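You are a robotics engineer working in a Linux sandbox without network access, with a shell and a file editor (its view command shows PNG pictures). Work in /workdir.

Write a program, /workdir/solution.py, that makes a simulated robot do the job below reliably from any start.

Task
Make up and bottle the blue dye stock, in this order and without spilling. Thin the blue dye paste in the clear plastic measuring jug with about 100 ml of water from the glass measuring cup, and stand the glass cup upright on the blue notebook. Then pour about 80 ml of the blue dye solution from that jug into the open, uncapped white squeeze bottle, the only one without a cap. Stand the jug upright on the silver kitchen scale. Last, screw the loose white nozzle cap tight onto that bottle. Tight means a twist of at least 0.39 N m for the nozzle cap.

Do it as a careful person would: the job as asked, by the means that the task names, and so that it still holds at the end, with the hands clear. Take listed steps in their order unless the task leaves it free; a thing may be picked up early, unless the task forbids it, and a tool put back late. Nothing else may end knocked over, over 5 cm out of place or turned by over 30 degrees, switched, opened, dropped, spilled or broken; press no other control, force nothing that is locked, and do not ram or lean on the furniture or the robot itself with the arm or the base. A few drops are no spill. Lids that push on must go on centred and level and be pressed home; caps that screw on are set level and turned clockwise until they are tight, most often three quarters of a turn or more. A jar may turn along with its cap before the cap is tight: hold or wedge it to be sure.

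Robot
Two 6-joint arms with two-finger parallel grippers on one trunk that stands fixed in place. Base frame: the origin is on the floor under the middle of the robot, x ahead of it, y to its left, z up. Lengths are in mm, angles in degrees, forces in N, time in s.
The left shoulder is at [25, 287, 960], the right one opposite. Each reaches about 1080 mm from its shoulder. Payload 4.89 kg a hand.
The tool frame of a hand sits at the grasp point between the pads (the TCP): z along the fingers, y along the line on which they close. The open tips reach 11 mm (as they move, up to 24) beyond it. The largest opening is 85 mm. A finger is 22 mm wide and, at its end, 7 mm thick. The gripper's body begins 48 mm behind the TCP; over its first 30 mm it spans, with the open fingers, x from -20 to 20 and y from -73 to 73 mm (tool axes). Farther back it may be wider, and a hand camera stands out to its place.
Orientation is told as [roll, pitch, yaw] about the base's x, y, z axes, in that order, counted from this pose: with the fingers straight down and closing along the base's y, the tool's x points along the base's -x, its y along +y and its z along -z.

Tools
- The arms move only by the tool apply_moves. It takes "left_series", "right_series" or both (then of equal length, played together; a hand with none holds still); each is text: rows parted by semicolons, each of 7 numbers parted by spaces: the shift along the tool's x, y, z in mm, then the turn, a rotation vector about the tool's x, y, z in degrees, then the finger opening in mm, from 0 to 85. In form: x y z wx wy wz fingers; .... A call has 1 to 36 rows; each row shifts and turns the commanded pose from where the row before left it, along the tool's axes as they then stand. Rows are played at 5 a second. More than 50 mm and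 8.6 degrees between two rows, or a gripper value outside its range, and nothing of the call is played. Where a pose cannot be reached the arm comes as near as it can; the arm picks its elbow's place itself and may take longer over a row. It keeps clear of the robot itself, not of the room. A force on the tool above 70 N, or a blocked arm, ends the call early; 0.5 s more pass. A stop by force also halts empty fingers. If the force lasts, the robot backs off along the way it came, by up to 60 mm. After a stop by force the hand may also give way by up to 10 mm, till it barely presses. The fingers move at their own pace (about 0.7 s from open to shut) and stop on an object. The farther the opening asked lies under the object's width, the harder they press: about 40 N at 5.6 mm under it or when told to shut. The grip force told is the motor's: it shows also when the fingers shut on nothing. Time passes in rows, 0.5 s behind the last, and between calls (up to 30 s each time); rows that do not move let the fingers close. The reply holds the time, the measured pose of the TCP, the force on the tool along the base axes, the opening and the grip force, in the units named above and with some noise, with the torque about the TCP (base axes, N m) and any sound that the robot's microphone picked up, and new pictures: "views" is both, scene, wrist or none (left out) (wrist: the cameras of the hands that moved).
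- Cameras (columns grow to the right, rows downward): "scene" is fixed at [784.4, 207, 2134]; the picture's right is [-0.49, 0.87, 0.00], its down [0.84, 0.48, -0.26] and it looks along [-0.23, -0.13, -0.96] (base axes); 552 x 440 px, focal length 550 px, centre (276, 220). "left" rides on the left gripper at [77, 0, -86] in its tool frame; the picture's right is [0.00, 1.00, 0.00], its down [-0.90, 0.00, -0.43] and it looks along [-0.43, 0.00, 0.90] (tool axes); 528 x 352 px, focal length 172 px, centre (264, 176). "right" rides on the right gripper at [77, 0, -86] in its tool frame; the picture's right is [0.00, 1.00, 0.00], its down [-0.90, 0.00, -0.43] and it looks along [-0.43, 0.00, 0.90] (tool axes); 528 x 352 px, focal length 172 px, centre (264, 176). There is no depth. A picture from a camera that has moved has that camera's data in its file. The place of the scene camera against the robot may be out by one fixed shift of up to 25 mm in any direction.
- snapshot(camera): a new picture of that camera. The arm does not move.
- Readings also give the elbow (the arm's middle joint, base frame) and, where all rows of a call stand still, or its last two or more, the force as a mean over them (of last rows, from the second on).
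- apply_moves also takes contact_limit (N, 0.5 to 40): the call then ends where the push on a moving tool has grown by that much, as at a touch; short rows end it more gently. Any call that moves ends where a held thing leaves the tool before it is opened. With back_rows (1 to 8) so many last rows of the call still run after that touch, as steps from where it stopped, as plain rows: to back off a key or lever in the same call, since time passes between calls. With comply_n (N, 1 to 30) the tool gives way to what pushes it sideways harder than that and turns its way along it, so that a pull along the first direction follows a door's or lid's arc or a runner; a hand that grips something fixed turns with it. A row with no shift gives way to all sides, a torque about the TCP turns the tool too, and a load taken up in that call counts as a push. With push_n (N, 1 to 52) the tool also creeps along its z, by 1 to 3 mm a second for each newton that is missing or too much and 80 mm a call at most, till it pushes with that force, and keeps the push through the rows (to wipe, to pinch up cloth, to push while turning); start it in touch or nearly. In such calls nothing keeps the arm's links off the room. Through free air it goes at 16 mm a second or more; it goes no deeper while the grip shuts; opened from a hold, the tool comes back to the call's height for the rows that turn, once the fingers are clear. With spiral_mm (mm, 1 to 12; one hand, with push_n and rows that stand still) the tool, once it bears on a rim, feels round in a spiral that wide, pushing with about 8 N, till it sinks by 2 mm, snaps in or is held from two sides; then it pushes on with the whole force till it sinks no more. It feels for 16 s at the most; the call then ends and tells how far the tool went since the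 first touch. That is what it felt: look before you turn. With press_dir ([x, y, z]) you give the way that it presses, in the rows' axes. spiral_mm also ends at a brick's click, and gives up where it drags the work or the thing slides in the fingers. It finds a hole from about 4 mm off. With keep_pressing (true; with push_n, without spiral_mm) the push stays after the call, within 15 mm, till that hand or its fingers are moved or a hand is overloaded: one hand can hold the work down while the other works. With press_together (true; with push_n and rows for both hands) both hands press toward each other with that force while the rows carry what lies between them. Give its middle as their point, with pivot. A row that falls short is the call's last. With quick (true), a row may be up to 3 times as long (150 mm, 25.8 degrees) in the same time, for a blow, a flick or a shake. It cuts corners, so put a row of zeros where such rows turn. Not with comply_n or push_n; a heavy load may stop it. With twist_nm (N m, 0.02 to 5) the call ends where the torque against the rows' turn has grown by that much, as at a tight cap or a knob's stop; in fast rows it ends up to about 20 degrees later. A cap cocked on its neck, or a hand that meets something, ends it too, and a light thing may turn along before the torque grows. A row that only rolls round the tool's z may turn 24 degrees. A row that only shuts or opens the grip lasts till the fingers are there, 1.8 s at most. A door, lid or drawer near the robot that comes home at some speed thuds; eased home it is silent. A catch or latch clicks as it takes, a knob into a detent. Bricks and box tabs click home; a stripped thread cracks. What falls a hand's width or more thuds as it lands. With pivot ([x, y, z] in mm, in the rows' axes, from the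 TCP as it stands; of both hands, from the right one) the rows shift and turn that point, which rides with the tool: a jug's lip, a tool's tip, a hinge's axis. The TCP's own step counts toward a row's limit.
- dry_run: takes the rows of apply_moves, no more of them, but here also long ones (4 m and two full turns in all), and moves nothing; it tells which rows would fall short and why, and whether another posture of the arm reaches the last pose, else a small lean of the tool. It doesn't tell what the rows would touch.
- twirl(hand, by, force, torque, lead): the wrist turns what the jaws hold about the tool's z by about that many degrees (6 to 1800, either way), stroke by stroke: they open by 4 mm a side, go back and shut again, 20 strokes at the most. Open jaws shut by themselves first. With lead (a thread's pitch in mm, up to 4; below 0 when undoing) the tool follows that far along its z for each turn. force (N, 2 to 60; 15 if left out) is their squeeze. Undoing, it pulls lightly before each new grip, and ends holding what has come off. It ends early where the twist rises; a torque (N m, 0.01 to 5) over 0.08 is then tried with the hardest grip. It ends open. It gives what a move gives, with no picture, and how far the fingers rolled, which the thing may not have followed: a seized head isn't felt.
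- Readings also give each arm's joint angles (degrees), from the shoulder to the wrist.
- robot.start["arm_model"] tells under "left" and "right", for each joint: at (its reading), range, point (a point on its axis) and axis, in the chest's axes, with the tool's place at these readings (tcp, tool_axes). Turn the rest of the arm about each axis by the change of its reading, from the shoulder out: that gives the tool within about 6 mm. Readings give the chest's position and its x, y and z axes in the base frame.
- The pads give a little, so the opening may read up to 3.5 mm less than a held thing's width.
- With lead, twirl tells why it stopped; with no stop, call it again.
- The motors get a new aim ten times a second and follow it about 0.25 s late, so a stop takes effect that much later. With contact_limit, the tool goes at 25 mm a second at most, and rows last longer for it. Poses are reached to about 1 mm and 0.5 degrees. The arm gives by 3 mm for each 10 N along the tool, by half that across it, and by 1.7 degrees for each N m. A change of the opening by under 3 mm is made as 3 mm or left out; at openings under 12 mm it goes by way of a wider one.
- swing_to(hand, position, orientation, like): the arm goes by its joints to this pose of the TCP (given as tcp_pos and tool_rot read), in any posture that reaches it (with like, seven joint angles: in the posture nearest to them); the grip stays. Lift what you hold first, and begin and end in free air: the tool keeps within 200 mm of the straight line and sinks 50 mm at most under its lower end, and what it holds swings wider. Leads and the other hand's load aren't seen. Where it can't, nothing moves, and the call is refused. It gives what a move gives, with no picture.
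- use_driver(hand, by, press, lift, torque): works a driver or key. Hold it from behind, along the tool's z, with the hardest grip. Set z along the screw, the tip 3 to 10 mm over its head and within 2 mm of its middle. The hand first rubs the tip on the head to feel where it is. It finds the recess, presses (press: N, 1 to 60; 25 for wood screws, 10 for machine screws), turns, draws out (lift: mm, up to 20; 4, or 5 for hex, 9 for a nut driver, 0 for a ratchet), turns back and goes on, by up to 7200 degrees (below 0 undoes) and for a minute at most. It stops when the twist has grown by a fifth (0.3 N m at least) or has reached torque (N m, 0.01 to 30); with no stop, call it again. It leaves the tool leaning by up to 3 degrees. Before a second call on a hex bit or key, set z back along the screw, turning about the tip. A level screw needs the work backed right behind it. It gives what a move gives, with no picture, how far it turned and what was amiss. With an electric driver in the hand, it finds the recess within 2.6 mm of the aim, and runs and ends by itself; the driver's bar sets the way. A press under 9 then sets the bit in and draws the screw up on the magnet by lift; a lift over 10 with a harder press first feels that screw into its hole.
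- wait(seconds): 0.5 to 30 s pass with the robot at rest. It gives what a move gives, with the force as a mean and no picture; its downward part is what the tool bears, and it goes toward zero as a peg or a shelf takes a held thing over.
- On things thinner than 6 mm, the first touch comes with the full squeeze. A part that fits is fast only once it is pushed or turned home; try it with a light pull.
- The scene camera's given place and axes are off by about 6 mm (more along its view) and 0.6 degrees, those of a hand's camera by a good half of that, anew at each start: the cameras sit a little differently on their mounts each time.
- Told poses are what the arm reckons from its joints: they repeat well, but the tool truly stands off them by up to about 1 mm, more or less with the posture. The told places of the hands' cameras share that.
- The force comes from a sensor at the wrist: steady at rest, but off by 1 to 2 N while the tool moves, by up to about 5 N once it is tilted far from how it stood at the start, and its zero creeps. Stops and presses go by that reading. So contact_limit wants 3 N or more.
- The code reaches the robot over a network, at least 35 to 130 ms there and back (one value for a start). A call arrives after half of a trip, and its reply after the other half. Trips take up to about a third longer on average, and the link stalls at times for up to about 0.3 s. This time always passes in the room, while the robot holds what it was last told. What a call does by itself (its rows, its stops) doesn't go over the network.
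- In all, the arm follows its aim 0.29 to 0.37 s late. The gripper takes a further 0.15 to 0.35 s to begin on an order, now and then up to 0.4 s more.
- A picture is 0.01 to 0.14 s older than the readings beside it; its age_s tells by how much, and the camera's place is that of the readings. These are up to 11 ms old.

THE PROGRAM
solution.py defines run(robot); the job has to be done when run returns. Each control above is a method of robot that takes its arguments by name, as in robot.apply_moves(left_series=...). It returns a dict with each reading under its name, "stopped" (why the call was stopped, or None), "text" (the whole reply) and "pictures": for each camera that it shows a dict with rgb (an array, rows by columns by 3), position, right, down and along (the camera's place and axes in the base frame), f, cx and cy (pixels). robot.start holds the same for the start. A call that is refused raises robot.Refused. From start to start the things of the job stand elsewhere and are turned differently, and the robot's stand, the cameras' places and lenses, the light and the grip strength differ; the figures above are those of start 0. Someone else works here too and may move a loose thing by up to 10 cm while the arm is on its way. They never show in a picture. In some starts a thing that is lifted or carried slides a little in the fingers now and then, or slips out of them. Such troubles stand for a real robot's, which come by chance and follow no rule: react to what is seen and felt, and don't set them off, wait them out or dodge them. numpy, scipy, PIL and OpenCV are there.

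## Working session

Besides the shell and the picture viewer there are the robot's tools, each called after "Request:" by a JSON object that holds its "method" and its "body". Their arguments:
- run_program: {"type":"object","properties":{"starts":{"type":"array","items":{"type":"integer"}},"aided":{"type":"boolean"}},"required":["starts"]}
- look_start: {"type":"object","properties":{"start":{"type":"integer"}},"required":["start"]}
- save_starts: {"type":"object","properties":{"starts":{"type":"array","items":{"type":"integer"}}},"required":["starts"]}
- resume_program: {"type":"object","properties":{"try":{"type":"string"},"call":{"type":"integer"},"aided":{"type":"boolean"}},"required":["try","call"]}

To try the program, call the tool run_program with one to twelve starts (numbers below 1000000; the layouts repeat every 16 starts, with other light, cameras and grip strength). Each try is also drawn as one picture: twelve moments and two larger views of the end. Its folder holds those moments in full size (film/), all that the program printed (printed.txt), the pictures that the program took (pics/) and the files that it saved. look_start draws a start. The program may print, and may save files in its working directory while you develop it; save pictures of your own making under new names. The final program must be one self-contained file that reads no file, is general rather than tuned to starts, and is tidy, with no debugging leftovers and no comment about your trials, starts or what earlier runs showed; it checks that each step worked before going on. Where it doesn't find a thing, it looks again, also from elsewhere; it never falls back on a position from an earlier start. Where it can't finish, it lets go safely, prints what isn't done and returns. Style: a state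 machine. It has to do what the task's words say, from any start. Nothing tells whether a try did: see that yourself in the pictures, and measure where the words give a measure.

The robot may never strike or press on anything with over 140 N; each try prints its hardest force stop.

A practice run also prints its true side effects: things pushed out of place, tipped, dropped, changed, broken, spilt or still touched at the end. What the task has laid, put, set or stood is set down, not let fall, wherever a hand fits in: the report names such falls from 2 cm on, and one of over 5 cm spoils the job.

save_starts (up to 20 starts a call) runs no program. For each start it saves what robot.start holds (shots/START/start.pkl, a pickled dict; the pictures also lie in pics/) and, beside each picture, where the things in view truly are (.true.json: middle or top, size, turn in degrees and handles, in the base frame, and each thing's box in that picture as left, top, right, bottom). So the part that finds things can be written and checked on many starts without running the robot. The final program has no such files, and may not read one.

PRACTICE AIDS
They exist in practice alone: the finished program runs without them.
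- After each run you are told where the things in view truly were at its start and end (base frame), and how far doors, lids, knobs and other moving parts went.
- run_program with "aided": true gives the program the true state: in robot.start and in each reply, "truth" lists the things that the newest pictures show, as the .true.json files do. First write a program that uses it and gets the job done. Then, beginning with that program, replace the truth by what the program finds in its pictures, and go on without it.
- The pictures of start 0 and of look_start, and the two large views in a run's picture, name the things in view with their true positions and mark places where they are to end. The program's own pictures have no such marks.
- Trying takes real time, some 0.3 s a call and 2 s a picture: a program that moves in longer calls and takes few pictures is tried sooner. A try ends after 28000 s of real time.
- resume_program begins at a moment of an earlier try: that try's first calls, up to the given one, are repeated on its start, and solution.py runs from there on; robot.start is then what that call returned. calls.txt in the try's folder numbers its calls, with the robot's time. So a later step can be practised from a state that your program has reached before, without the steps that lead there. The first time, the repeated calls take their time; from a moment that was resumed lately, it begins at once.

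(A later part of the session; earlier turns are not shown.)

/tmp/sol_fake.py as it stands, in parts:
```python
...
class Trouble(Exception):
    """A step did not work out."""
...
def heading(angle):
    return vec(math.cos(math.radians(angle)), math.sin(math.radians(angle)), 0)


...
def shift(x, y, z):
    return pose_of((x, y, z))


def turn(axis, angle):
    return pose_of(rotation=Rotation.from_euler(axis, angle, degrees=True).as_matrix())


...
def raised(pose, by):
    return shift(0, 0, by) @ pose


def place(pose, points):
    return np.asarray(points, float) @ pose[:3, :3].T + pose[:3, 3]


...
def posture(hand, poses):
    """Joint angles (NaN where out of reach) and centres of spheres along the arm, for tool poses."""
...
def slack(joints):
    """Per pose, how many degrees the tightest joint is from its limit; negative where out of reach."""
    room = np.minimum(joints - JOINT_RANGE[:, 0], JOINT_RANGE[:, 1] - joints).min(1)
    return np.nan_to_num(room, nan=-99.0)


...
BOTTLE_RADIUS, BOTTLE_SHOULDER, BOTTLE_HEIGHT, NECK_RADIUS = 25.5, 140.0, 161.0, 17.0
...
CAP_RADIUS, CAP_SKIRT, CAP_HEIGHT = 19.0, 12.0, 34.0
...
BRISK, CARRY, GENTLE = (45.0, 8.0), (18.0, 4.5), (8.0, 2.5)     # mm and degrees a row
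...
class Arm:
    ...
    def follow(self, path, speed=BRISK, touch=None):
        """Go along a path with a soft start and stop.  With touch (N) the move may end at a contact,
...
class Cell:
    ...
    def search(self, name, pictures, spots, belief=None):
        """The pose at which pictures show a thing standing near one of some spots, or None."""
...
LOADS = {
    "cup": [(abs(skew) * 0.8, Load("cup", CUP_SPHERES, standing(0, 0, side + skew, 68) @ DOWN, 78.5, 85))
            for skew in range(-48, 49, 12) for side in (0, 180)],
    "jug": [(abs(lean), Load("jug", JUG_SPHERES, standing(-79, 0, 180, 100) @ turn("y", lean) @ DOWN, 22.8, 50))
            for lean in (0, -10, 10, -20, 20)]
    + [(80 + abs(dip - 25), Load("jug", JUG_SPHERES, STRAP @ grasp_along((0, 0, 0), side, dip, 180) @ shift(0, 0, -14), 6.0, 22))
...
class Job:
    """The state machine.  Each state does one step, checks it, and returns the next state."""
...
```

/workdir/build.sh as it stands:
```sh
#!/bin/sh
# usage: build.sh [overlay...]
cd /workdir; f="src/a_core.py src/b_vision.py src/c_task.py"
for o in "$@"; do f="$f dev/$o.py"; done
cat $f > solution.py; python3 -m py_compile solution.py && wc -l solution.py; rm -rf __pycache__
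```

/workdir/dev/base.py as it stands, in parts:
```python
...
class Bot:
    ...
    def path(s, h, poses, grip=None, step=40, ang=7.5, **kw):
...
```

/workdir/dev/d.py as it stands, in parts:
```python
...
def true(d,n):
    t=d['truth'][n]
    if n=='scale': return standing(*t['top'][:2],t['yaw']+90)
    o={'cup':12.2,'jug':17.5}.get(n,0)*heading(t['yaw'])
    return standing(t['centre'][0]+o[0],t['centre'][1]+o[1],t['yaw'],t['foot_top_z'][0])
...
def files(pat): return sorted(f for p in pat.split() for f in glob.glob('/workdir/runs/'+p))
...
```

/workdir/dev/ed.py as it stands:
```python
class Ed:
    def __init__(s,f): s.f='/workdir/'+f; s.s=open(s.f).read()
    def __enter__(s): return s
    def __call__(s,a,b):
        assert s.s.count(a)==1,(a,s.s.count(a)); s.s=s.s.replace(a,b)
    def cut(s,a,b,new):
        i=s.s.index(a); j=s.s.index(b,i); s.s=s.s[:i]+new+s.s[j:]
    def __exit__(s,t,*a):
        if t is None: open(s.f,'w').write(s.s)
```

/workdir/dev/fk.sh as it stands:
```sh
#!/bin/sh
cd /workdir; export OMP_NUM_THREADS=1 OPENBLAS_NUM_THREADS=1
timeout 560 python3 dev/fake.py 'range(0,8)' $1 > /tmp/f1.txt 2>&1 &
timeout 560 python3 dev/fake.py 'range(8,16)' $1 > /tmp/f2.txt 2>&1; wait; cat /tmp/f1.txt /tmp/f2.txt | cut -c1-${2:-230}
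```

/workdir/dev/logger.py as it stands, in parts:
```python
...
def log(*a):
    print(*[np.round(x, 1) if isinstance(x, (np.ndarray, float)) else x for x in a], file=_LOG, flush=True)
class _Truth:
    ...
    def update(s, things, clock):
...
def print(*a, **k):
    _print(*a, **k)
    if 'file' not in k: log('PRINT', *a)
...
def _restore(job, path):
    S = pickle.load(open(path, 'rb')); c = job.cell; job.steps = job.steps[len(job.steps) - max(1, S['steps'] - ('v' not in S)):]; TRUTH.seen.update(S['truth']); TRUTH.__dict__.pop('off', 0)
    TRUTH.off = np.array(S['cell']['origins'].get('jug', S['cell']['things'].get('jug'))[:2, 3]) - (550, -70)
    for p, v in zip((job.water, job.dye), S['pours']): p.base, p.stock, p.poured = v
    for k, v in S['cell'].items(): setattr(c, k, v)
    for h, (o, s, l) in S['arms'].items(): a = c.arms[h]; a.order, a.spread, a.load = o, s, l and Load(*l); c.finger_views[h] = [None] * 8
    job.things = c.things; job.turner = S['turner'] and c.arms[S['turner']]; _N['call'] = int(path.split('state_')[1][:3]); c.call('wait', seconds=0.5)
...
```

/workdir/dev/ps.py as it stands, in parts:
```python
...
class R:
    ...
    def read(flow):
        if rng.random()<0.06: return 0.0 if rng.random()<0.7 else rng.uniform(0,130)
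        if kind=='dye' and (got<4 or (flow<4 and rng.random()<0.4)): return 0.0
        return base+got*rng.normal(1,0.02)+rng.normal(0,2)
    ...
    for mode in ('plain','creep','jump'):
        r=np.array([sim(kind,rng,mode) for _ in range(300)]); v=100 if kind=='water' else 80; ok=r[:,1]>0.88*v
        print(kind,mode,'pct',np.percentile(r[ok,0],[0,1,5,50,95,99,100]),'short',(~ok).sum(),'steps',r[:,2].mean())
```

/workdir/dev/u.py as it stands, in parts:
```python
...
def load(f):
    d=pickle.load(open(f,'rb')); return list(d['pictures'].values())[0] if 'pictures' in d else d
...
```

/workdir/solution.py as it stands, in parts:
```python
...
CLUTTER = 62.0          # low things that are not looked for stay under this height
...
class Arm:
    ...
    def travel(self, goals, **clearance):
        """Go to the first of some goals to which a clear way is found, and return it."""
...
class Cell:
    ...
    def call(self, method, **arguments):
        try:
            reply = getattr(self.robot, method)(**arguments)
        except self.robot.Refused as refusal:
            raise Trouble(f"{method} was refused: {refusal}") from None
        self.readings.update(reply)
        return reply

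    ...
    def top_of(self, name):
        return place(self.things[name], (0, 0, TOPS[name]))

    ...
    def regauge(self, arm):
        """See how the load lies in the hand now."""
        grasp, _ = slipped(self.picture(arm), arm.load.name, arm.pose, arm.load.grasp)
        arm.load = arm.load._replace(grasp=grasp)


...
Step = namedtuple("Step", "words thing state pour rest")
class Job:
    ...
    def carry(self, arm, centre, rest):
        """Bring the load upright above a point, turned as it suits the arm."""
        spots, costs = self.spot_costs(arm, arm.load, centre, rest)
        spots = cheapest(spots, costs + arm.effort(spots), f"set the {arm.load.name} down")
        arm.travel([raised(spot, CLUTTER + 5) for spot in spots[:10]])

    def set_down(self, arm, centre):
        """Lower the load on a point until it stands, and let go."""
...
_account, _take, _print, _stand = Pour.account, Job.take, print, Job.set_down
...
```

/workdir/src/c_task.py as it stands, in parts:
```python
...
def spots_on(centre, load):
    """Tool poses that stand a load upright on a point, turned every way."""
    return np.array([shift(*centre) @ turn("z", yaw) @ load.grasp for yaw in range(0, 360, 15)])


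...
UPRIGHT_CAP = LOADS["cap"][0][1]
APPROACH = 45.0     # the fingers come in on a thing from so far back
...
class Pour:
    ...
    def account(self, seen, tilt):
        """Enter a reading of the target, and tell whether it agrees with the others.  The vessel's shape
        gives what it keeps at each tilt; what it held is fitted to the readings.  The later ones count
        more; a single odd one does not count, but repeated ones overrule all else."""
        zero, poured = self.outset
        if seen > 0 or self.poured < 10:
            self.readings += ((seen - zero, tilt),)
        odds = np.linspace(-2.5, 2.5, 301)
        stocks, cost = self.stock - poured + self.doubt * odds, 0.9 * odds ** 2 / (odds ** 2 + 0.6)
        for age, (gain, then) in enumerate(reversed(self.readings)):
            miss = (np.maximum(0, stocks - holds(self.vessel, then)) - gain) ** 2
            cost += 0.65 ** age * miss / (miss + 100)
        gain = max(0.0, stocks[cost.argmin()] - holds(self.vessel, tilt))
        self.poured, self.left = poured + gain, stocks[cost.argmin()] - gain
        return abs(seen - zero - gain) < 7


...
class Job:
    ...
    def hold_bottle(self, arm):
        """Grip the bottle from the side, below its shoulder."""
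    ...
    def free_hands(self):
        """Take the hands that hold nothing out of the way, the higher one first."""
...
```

```bash
cd /workdir; sh dev/fk.sh
```

```text
0 None None None rows 1227 calls 117 cpu 10.4 [ l cup 12][ r jug 0][ l cap 65]done
1 None None None rows 1087 calls 109 cpu 9.0 [ l cup 8][ r jug 0][ l cap 3]done
2 None None None rows 1118 calls 110 cpu 10.5 [ l cup 8][ r jug 1][ l cap 17]done
3 None None None rows 1193 calls 112 cpu 9.9 [ l cup 12][ r jug 0][ l cap 81]done
4 None None None rows 1131 calls 112 cpu 10.6 [ l cup 8][ r jug 0][ l cap 8]done
5 None None None rows 1119 calls 111 cpu 9.2 [ l cup 8][ r jug 0][ l cap 42]done
6 None None None rows 1179 calls 114 cpu 9.2 [ l cup 2][ r jug 3][ l cap 33]done
7 None None None rows 1183 calls 114 cpu 13.2 [ l cup 8][ r jug 0][ l cap 33]done
8 None None None rows 1207 calls 112 cpu 12.0 [ l cup 6][ r jug 0][ l cap 65]done
9 None None None rows 1111 calls 112 cpu 10.2 [ l cup 8][ r jug 0][ l cap 9]done
10 None None None rows 1105 calls 110 cpu 10.4 [ l cup 8][ r jug 0][ l cap 23]done
11 None None None rows 1138 calls 112 cpu 11.2 [ l cup 8][ r jug 0][ l cap 28]done
12 None None None rows 1193 calls 111 cpu 10.3 [ l cup 4][ r jug 1][ l cap 114]done
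13 None None None rows 1135 calls 111 cpu 8.1 [ l cup 8][ r jug 1][ l cap 2]done
14 None None None rows 1127 calls 110 cpu 7.3 [ l cup 8][ r jug 0][ l cap 112]done
15 None None None rows 1119 calls 111 cpu 10.9 [ l cup 8][ r jug 0][ l cap 30]done
```

```bash
cd /workdir; sed -i 's|0.9 \* odds \*\* 2 / (odds \*\* 2 + 0.6)|1.4 * odds ** 2 / (odds ** 2 + 0.8)|' src/c_task.py; python3 dev/ps.py; sed -i 's/range(300)/range(1000)/' dev/ps.py;  python3 dev/ps.py
```

```text
water plain pct [ 94.6  95.4  96.6  99.1 102.5 103.8 104.9] short 0 steps 7.86
water creep pct [ 62.   87.5  91.3 101.3 109.6 111.2 114.1] short 26 steps 10.326666666666666
water jump pct [ 91.5  92.6  96.2 100.  120.  126.1 139.3] short 0 steps 8.016666666666667
dye plain pct [72.9 75.9 76.5 79.4 83.2 85.6 95.4] short 0 steps 6.93
dye creep pct [ 0.   0.  72.2 81.1 89.2 90.1 90.8] short 14 steps 7.956666666666667
dye jump pct [69.8 71.9 75.8 79.8 91.8 95.3 98.2] short 0 steps 7.0
water plain pct [ 94.3  95.4  96.7  99.3 102.4 103.8 119. ] short 0 steps 7.946
water creep pct [ 24.6  87.1  91.2 101.7 109.3 112.1 119.4] short 99 steps 10.361
water jump pct [ 91.7  93.6  96.1 100.3 119.6 123.6 141.6] short 0 steps 7.977
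dye plain pct [74.  74.9 76.2 79.3 82.9 85.5 89.2] short 0 steps 6.917
dye creep pct [ 0.   0.  71.3 81.  89.5 90.6 91. ] short 52 steps 7.968
dye jump pct [  0.   72.6  75.8  80.   91.9  94.8 102.9] short 1 steps 6.928
```

```bash
cd /workdir; sh dev/fk.sh 'range(3)' 200
```

```text
0 0 cap [844. 144.] rows 1219 calls 118 cpu 11.7 [ l cup 12][ r jug 0][ l cap 20]done
1 0 jug [610. -44.] rows 1138 calls 113 cpu 12.4 [ l cup 8][ r jug 1][ l cap 3]done
2 0 cap [813.  27.] rows 1118 calls 111 cpu 13.0 [ l cup 8][ r jug 1][ l cap 5]done
3 0 cap [907. -21.] rows 1201 calls 109 cpu 83.0 [ l cup 12][ r jug 0][ r cap 145]   UNREACHABLE right [ 667.  205. 1077.] [[37. nan nan nan 92. 23.]] |    UNREACHABLE right [ 667.  205. 1076.] [[37. 
4 0 bottle [694. 169.] rows 1141 calls 111 cpu 14.9 [ l cup 12][ r jug 0][ l cap 8]done
5 0 bottle [639. 122.] rows 1114 calls 112 cpu 12.6 [ l cup 8][ r jug 0][ l cap 16]done
6 0 jug [ 675. -105.] rows 1200 calls 115 cpu 13.8 [ l cup 2][ r jug 3][ l cap 33]done
7 0 cap [855. -63.] rows 1184 calls 110 cpu 15.0 [ l cup 8][ r jug 0][ r cap 50]done
0 1 bottle [701.  45.] rows 1167 calls 117 cpu 14.2 [ l cup 12][ r jug 0][ l cap 6]done
1 1 bottle [661.  60.] rows 1071 calls 107 cpu 12.4 [ l cup 8][ r jug 0][ l cap 6]done
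2 1 cap [700.  42.] rows 1096 calls 109 cpu 14.3 [ l cup 8][ r jug 1][ l cap 19]done
3 1 bottle [656. 148.] rows 1182 calls 113 cpu 14.9 [ l cup 12][ r jug 0][ l cap 81]done
4 1 cap [889. 127.] rows 1137 calls 110 cpu 15.3 [ l cup 8][ r jug 0][ l cap 70]done
5 1 jug [ 627. -129.] rows 1124 calls 110 cpu 18.4 [ l cup 8][ r jug 0][ l cap 42]done
6 1 cap [934. 157.] rows 1196 calls 113 cpu 14.2 [ l cup 2][ r jug 3][ l cap 117]done
7 1 cup [784.  85.] rows 1217 calls 115 cpu 17.5 [ l cup 8][ r jug 0][ l cap 33]done
0 2 cap [737. 182.] rows 1194 calls 116 cpu 13.5 [ l cup 12][ r jug 0][ l cap 21]done
1 2 cap [852.  40.] rows 1120 calls 110 cpu 12.2 [ l cup 8][ r jug 0][ l cap 98]done
2 2 cup [568. 261.] rows 1125 calls 110 cpu 14.1 [ l cup 8][ r jug 1][ l cap 17]done
3 2 cup [841. 135.] rows 1166 calls 111 cpu 13.3 [ l cup 4][ r jug 0][ l cap 81]done
4 2 jug [ 650. -160.] rows 1152 calls 113 cpu 13.1 [ l cup 8][ r jug 0][ l cap 8]done
5 2 cup [729. 326.] rows 1123 calls 111 cpu 9.4 [ l cup 8][ r jug 0][ l cap 42]done
6 2 cup [728. 255.] rows 1155 calls 111 cpu 9.8 [ l cup 8][ r jug 3][ l cap 33]done
7 2 cap [888.  85.] rows 1217 calls 112 cpu 15.1 [ l cup 8][ r jug 0][ l cap 49]done
8 0 bottle [713. 116.] rows 1130 calls 111 cpu 13.1 [ l cup 8][ r jug 0][ l cap 6]done
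9 0 jug [ 672. -162.] rows 379 calls 24 cpu 9.0 fetch: no way to take the cup | fetch: no way to take the cup | fetch: no way to take the cup | fetch: no way to take the cup | fetch: no way to take th
10 0 cap [815.  84.] rows 1116 calls 110 cpu 11.5 [ l cup 8][ r jug 0][ l cap 22]done
11 0 cup [683. 128.] rows 1120 calls 111 cpu 11.3 [ l cup 12][ r jug 0][ l cap 28]done
12 0 bottle [836.  26.] rows 1184 calls 108 cpu 82.7 [ l cup 4][ l jug 7][ l cap 96]   UNREACHABLE left [ 835.   26. 1077.] [[18. nan nan nan 90.  3.]] |    UNREACHABLE left [ 836.   26. 1076.] [[18. 
13 0 cap [874.  -5.] rows 1123 calls 108 cpu 75.5 [ l cup 8][ r jug 1][ r cap 146]   UNREACHABLE right [ 767.   95. 1077.] [[28. 62.  6. 74. 91. 13.]] |    UNREACHABLE right [ 768.   96. 1077.] [[28. 
14 0 cup [643. 229.] rows 1127 calls 110 cpu 11.5 [ l cup 8][ r jug 0][ l cap 112]done
15 0 cap [885. 139.] rows 1156 calls 111 cpu 14.7 [ l cup 8][ r jug 0][ l cap 71]done
8 1 jug [ 598. -165.] rows 1211 calls 113 cpu 17.7 [ l cup 8][ r jug 0][ l cap 65]done
9 1 bottle [750. 135.] rows 1150 calls 114 cpu 19.3 [ l cup 8][ r jug 1][ l cap 19]done
10 1 cap [839. 152.] rows 1109 calls 111 cpu 12.0 [ l cup 8][ r jug 0][ l cap 17]done
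11 1 cup [782. 210.] rows 1134 calls 113 cpu 15.0 [ l cup 8][ r jug 0][ l cap 28]done
12 1 bottle [808. -39.] rows 1166 calls 111 cpu 85.0 [ l cup 4][ r jug 0][ l cap 113]   UNREACHABLE left [ 807.  -38. 1078.] [[23. nan nan nan 89. -7.]] |    UNREACHABLE left [ 807.  -38. 1077.] [[23.
13 1 cap [887.  86.] rows 1172 calls 112 cpu 10.5 [ l cup 8][ r jug 1][ l cap 69]done
14 1 cup [716. 324.] rows 1131 calls 110 cpu 11.8 [ l cup 8][ r jug 0][ l cap 112]done
15 1 bottle [738. -23.] rows 1131 calls 112 cpu 10.7 [ l cup 8][ r jug 0][ l cap 32]done
8 2 bottle [831.  -3.] rows 1182 calls 108 cpu 79.1 [ l cup 8][ r jug 1][ l cap 164]   UNREACHABLE left [ 829.   -3. 1077.] [[20. nan nan nan 91.  5.]] |    UNREACHABLE left [ 830.   -3. 1077.] [[20. 
9 2 bottle [802. 157.] rows 1232 calls 116 cpu 13.6 [ l cup 8][ r jug 8][ l cap 53]done
10 2 cup [707. 269.] rows 1106 calls 110 cpu 12.0 [ l cup 8][ r jug 0][ l cap 23]done
11 2 bottle [713.  94.] rows 1116 calls 112 cpu 12.3 [ l cup 8][ r jug 0][ l cap 6]done
12 2 bottle [753.  85.] rows 1159 calls 113 cpu 14.1 [ l cup 4][ r jug 0][ l cap 161]done
```

```bash
cd /workdir; ls runs/022_start65/pics | head -8; cat > /tmp/m.py <<'EOF'
import sys; sys.path.insert(0,'/workdir/dev')
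from d import *
import json,re
for r in files('0*'):
    s=int(r.split('start')[-1].split('_')[0]) if re.search(r'start\d+',r) else None
    F=sorted(glob.glob(r+'/[0-9]*.pkl'))
    if s is None or len(F)<8: continue
    T0=json.load(open(f'/workdir/shots/{s%16}/pics/000_scene.true.json'))['things']
    first={}
    out=[]
    for f in F:
        d=pickle.load(open(f,'rb'))
        if 'all' not in d: break
        for t in d['all'] or []:
            c=np.array(t.get('centre',t.get('top')))
            same=[u for u in T0 if u['name']==t['name']]
            if len(same)!=1 or t['name'] in('squeeze bottle','nozzle cap'): continue
            dd=norm(c-np.array(same[0].get('centre',same[0].get('top'))))
            if t['name'] not in first:
                first[t['name']]=1
                if dd>3: out.append((t['name'],f.split('/')[-1][:3],round(dd)))
            elif dd>3 and first[t['name']]==1 and t['name'] not in('glass measuring cup','plastic measuring jug'):
                first[t['name']]=2; out.append(('later',t['name'],f.split('/')[-1][:3],round(dd)))
    print(r.split('/')[-1],len(first),out)
EOF
python3 /tmp/m.py 2>&1 | tail -70
```

```text
000_left.json
000_left.png
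000_right.json
000_right.png
000_scene.json
000_scene.png
002_left.json
002_left.png
007_start0 4 []
007_start10 5 []
007_start15 5 []
007_start16 4 []
007_start7 6 []
008_start1 5 []
008_start17 5 []
008_start23 6 []
008_start26 5 []
008_start31 5 []
008_start32 4 []
008_start33 5 []
008_start39 6 []
008_start42 5 []
008_start47 5 []
009_start12 6 []
009_start2 5 []
010_start13 4 []
010_start23 6 []
010_start28 6 []
010_start3 4 []
010_start39 6 []
010_start4 4 []
010_start58 5 []
010_start6 4 []
017_start0 4 []
017_start13 4 []
017_start3 4 []
017_start6 4 []
019_start13 4 [('glass measuring cup', '001', 166), ('plastic measuring jug', '001', 324)]
020_start13 4 [('glass measuring cup', '001', 166), ('plastic measuring jug', '001', 324)]
021_start13 4 [('glass measuring cup', '001', 166), ('plastic measuring jug', '001', 324)]
022_start65 5 []
022_start66 5 []
022_start68 4 []
022_start69 5 []
022_start71 6 []
022_start72 5 []
022_start73 4 []
022_start74 5 []
022_start75 4 []
022_start76 6 []
022_start78 5 []
022_start79 5 []
```

```bash
cd /workdir; cat > /tmp/e.py <<'EOF'
import sys; sys.path.insert(0,'/workdir/dev')
from ed import Ed
with Ed('src/c_task.py') as e:
    e('''    # -- handling
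''','''    def can_turn(self, arm, bottle):
        """Whether an arm reaches far enough to stand upright over a bottle's cap."""
        poses = spots_on(place(bottle, (0, 0, BOTTLE_HEIGHT)), UPRIGHT_CAP)
        return (slack(posture(arm.hand, poses)[0]) > 3).any()

    # -- handling
''')
    e('''        if not arm.spread:
            poses = np.array([raised(around, APPROACH) @ turn("z", angle) for angle in range(0, 360, 30)])
''','''        if not arm.spread:
            poses = np.array([raised(around, CAP_HEIGHT) @ turn("z", angle) for angle in range(0, 360, 30)])
''')
    e('''        self.hold_bottle(self.turner.other)
        for _ in range(9):
''','''        if not self.can_turn(self.turner, self.things["bottle"]):
            return self.bring_in_reach
        self.hold_bottle(self.turner.other)
        for _ in range(9):
''')
    e('''    def take_cap_off(self):
''','''    def bring_in_reach(self):
        """Leave the turning to the nearer arm; the other one draws the bottle toward it as far as needed."""
        self.free_hands()
        self.turner = self.arms[int(self.things["bottle"][1, 3] < 0)]
        holder, toward = self.turner.other, heading(150 if self.turner.hand == "left" else -150)
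        self.hold_bottle(holder)
        draws = [shift(*distance * toward) for distance in range(0, 150, 5)]
        draw = next((d for d in draws if self.can_turn(self.turner, raised(d @ self.things["bottle"], CAP_HEIGHT))), draws[0])
        grip = holder.pose
        holder.follow(np.array([raised(grip, 4), draw @ raised(grip, 4), draw @ grip]), GENTLE)
        self.things.update({name: draw @ self.things[name] for name in ("bottle", "cap")})
        if not self.can_turn(self.turner, self.things["bottle"]):
            raise Trouble("the bottle is out of reach")
        return self.tighten_cap

    def take_cap_off(self):
''')
EOF
python3 /tmp/e.py; export OMP_NUM_THREADS=1 OPENBLAS_NUM_THREADS=1; (python3 dev/fake.py '[3,12,13]' '[0]' > /tmp/f1.txt 2>&1 &  python3 dev/fake.py '[12,8]' '[1,2]' >/tmp/f2.txt 2>&1; wait); cat /tmp/f1.txt /tmp/f2.txt | cut -c1-400; cat dev/exp2.py
```

```text
3 0 cap [907. -21.] rows 1341 calls 125 cpu 11.3 [ l cup 12][ r jug 0][ r cap 145]done
12 0 bottle [836.  26.] rows 1349 calls 126 cpu 15.1 [ l cup 4][ l jug 7][ l cap 96]done
13 0 cap [874.  -5.] rows 1273 calls 124 cpu 12.0 [ l cup 8][ r jug 1][ r cap 146]done
12 1 bottle [808. -39.] rows 1321 calls 129 cpu 14.8 [ l cup 4][ r jug 0][ l cap 113]done
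8 1 jug [ 598. -165.] rows 1211 calls 113 cpu 15.5 [ l cup 8][ r jug 0][ l cap 65]done
12 2 bottle [753.  85.] rows 1159 calls 113 cpu 15.0 [ l cup 4][ r jug 0][ l cap 161]done
8 2 bottle [831.  -3.] rows 1341 calls 126 cpu 11.2 [ l cup 8][ r jug 1][ l cap 164]done


_tw, _K = Job.twist_cap, Counter()
def twist_cap(self, by):
    _K['n'] += 1
    if _K['n'] == 3: return 'rose to the torque'          # as if the twist rose too soon
    if _K['n'] == 8: raise Trouble('forced')
    r = _tw(self, by); self.cell.picture(self.turner); c, b = TRUTH.seen['cap'], TRUTH.seen['bottle']
    log('  T', by, r, self.turned, np.array(c['centre']) - b['centre'], c['tilt'], c['yaw'], b['yaw'])
    if _K['n'] == 2: self.turned = 200
    return r
Job.twist_cap = twist_cap
def run(robot):
  try:
    job = Job(robot); _restore(job, '/workdir/runs/017_start13/state_190_seat_cap.pk'); job.run()
  except Exception: log(traceback.format_exc())
```

```bash
cd /workdir; ls runs/022_start73/state* runs/022_start76/state*; grep -n "" runs/022_start73/calls.txt | sed -n '98,104p' | cut -c1-150; cat > dev/exp3.py <<'EOF'


LOADS['jug'][:] = LOADS['jug'][5:]
_ct, _X = Job.can_turn, {}
def can_turn(self, arm, bottle):
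    return _ct(self, arm, bottle) and bottle[0, 3] < _X.setdefault('x', bottle[0, 3]) - 32
Job.can_turn = can_turn
def run(robot):
  try:
    job = Job(robot); _restore(job, STATE); job.dye.stock = 125; job.run()
  except Exception: log(traceback.format_exc())
EOF
```

```text
runs/022_start73/state_000_survey.pk
runs/022_start73/state_014_fetch.pk
runs/022_start73/state_024_pour.pk
runs/022_start73/state_075_stand.pk
runs/022_start73/state_092_fetch.pk
runs/022_start73/state_104_pour.pk
runs/022_start73/state_147_stand.pk
runs/022_start73/state_165_fetch.pk
runs/022_start73/state_179_seat_cap.pk
runs/022_start73/state_223_finish.pk
runs/022_start76/state_000_survey.pk
runs/022_start76/state_014_fetch.pk
runs/022_start76/state_024_pour.pk
runs/022_start76/state_078_stand.pk
runs/022_start76/state_094_fetch.pk
runs/022_start76/state_105_pour.pk
runs/022_start76/state_151_stand.pk
runs/022_start76/state_169_fetch.pk
runs/022_start76/state_180_seat_cap.pk
runs/022_start76/state_219_finish.pk
98:98 193.7 s snapshot
99:99 195.0 s apply_moves
100:100 196.1 s apply_moves
101:101 198.9 s apply_moves
102:102 200.8 s apply_moves
103:103 203.8 s apply_moves
104:104 203.9 s snapshot
```

```bash
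cd /workdir; echo "STATE = '/workdir/runs/022_start73/state_092_fetch.pk'" >> dev/exp3.py; ./build.sh logger exp3; python3 -c "import ast;ast.parse(open('solution.py').read())"
```

```text
1679 solution.py
```

Request:
{"method": "resume_program", "body": {"try": "022_start73", "call": 92, "aided": true}}

```text
start 73: the program ran to its end; ended at 528 s after 156 calls; force stops 0; side effects: none; picture: runs/023_start73/film.png
truly, at the start (base frame, mm): glass measuring cup middle [744.0, 262.0, 943.0], turned -50.0 degrees; plastic measuring jug middle [615.0, -111.0, 956.0], turned -149.0 degrees; notebook middle [621.0, 465.0, 906.0], turned 173.0 degrees; squeeze bottle middle [742.0, 96.0, 981.0], turned -158.0 degrees; kitchen scale pan top [698.0, -410.0, 918.0], turned -90.0 degrees
truly, at the end (base frame, mm): glass measuring cup middle [618.0, 453.0, 956.0], turned 75.0 degrees; plastic measuring jug middle [704.0, -425.0, 974.0], turned 104.0 degrees; notebook middle [621.0, 465.0, 906.0], turned 173.0 degrees; squeeze bottle middle [709.0, 115.0, 981.0], turned -165.0 degrees; kitchen scale pan top [698.0, -410.0, 918.0], turned -90.0 degrees; kitchen scale tare button middle [594.0, -465.0, 919.0], slid to -0.0 (shut 0.0, open 2.0); kitchen scale middle [680.0, -410.0, 909.0], turned -90.0 degrees
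truly, parts that move: upper box flap turns from -30 (shut) to 168 (open) degrees: 0 at the start, 0 to 0 on the way, 0 at the end; near side box flap turns from -178 (shut) to 20 (open) degrees: 0 at the start, 0 to 0 on the way, 0 at the end; kitchen scale tare button slides from 0 (shut) to 2 (open) mm: -0 at the start, -0 to -0 on the way, -0 at the end; eighth-teaspoon measure turns from -70 (shut) to 70 (open) degrees: -0 at the start, -0 to -0 on the way, -0 at the end; far side box flap turns from -20 (shut) to 185 (open) degrees: -0 at the start, -0 to -0 on the way, -0 at the end; dial turns from 0 (shut) to 355 (open) degrees: 0 at the start, 0 to 0 on the way, 0 at the end; spoon ring turns from -40 (shut) to 40 (open) degrees: -0.1 at the start, -0.1 to -0.1 on the way, -0.1 at the end
done
```

```bash
cd /workdir; python3 dev/lg.py '023*' | cut -c1-220; grep -E "take|grip" runs/023_start73/log.txt | cut -c1-150
```

```text
##### 023_start73
 HELD call 107 jug err [-1.7 -4.4 0.7 0.8] tilt 0.2 z 967.3 w 5.9
 gauge 3 jug 0.79 [-1.4 -1.3 -3.4 0.1 -0. -0.8]
 HELD call 109 jug err [-0.5 -0.4 -0.1 0.2] tilt 0.8 z 968.4 w 5.9
 base 0.0
     55.9:0 59.1:8(8) 61.2:15(15) 63.5:35(36) 66.1:51(55)
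 gauge 19 jug 0.74 [ 1.1 -1.1 0.7 -0.5 0.6 -1. ]
 HELD call 143 jug err [ 0.2 -1.5 -2.9 1.3] tilt 67.7 z 1087.9 w 5.9
     67.7:72(70)
 gauge 21 jug 0.76 [ 2.4 -0.2 0.4 0.2 1.1 -0.2]
     68.7:80(79)
 HELD call 151 jug err [ 0.3 -3.3 -0.9 0.9] tilt 48.1 z 1080.4 w 5.9
 see 25 stand/scout/confirm scale 0.42 0.29 err [-5.5 -4.1 -1.6]
 HELD call 158 jug err [ 0.1 -3.5 -5.7 0.9] tilt 0.1 z 948.8 w 5.9
 gauge 26 jug 0.54 [ 2.5 -0.2 -1.1 -0. 1.7 -0.1]
 HELD call 160 jug err [ 0.5 -4.2 -2. 1.7] tilt 0.3 z 930.0 w 5.9
 see 29 fetch/inspect cap 0.56 0.15 err [0.5 2.2 0. ]
 gauge 31 cap 0.70 [-0.1 -0.1 -1.6 -0.5 0.4 -0. ]
 HELD call 187 cap err [ 2.2 -1.1 0.8 -0.5] tilt 0.5 z 1175.2 w 37.6
 gauge 35 cap 0.56 [ 0. 0. -0. -0. 0. -0.]
 gauge 36 cap 0.65 [-1.1 0.1 -0.3 0.6 -0.4 0.1]
 gauge 37 cap 0.63 [ 0. -0. 0. -0. -0. 0.]
 call 206 seat_cap (left hand):  [] [] [ 743.1 97.1 1080.2] [739.4 95.8 970.8]
 gauge 38 cap 0.66 [ 0. -0. 0. -0. -0. 0.]
  twirl 140.0 2  twirl 140.0 2  twirl 140.0 2 call 241 tighten_cap/twist_cap the twist at the wrist rose to the torque asked for [] [] [ 708.9 115. 1076. ] [708.7 114.7 969.8]
  twirl 18.0 2PRINT done
  take right jug [3]
  see 2 fetch/take/confirm jug  0.66 0.19 err [ 0.3 -0.7  1.3] 
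  grip (85.1, 0.1) (5.9, 27.1)
  take left cap [9]
  see 30 fetch/take/confirm cap  0.58 0.25 err [0.5 0.6 0. ] 
  grip (38.1, 27.5) (85.1, 0.1)
  grip (37.6, 26.6) (50.8, 27.7)
  grip (57.6, 0.0) (50.8, 27.2)
  grip (85.1, 0.1) (49.9, 27.5)
  grip (58.3, 0.1) (49.9, 27.0)
  grip (56.8, 0.0) (49.9, 26.8)
  grip (56.8, 0.0) (49.9, 26.4)
  grip (57.2, 0.1) (49.9, 27.4)
  grip (56.8, 0.0) (49.3, 24.4)
```

View /workdir/runs/023_start73/film.png

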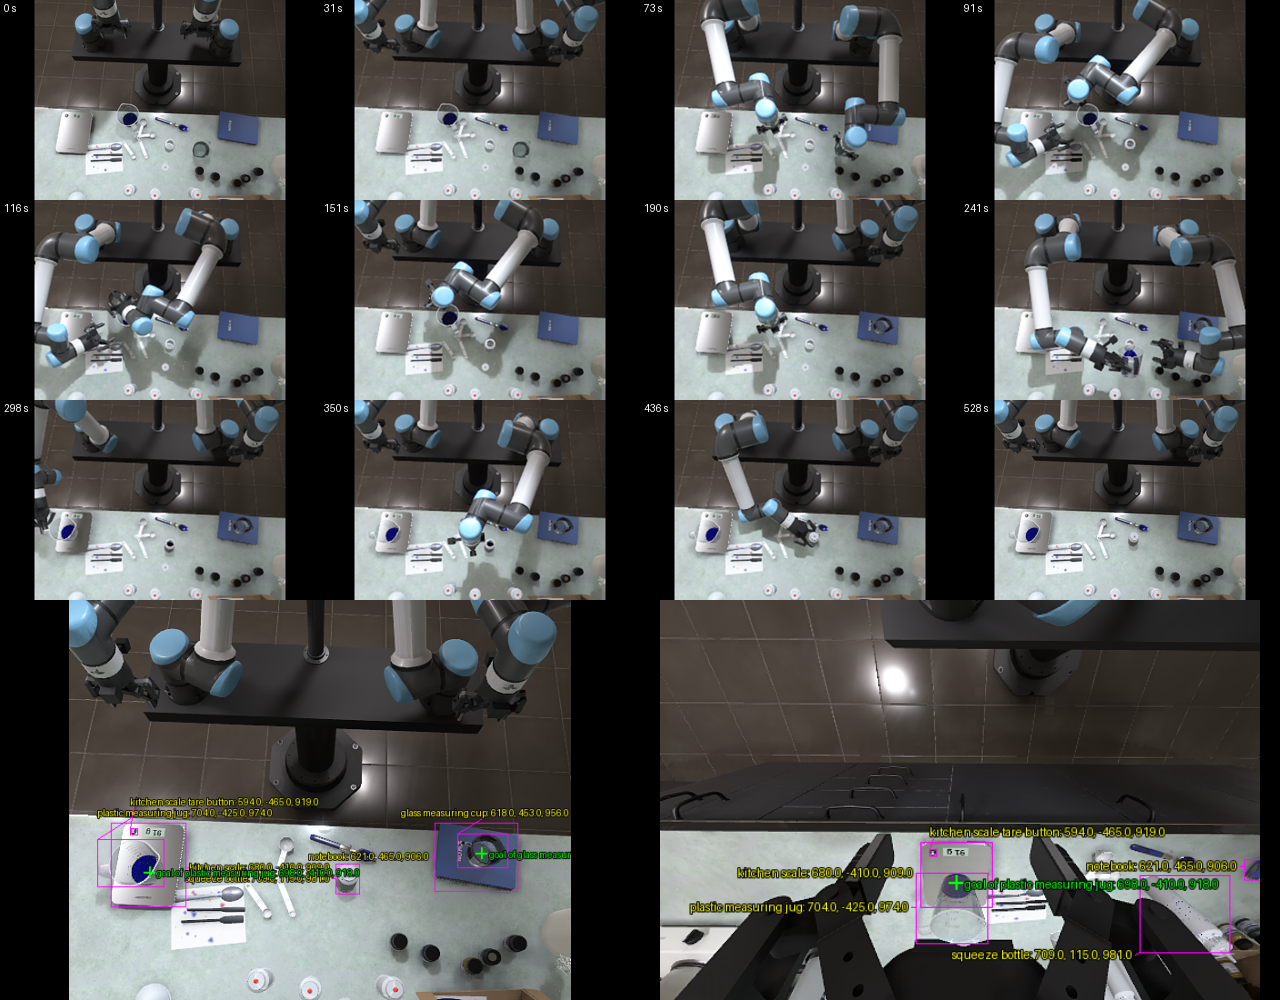

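```bash
cd /workdir; cat > dev/weigh.py <<'EOF'


_ji = Job.__init__
def _weight(self, tag):
    self.free_hands(); self.cell.call('wait', seconds=1); r = self.cell.call('snapshot', camera='scene')
    pickle.dump(dict(shot=r['pictures']['scene'], scale=self.things['scale']), open(f'w{tag}.pk', 'wb'))
def _ji2(self, robot):
    _ji(self, robot); K = {}
    def weigh():
        arm = self.cell.holder('jug'); K.setdefault('home', self.cell.origins['jug'])
        self.cell.regauge(arm); self.carry(arm, self.cell.top_of('scale'), 'scale'); _stand(self, arm, self.cell.top_of('scale'))
        _weight(self, len(self.steps)); self.steps.pop(0); return self.choose
    def home():
        arm = self.cell.holder('jug'); self.cell.origins['jug'] = K['home']; self.carry(arm, K['home'][:3, 3], None)
        goal = raised(K['home'], CLUTTER + 5) @ arm.load.grasp
        try: arm.travel([goal])
        except Trouble: pass
        self.set_down(arm, K['home'][:3, 3]); self.steps.pop(0); return self.choose
    W = Step('weigh', 'jug', weigh, None, 'scale'); s = self.steps
    self.steps = [W, Step('home', 'jug', home, None, 'scale'), s[0], s[1], W, s[2], W]
Job.__init__ = _ji2
EOF
./build.sh logger weigh; python3 -c "import ast;ast.parse(open('solution.py').read())"
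```

```text
1688 solution.py
```

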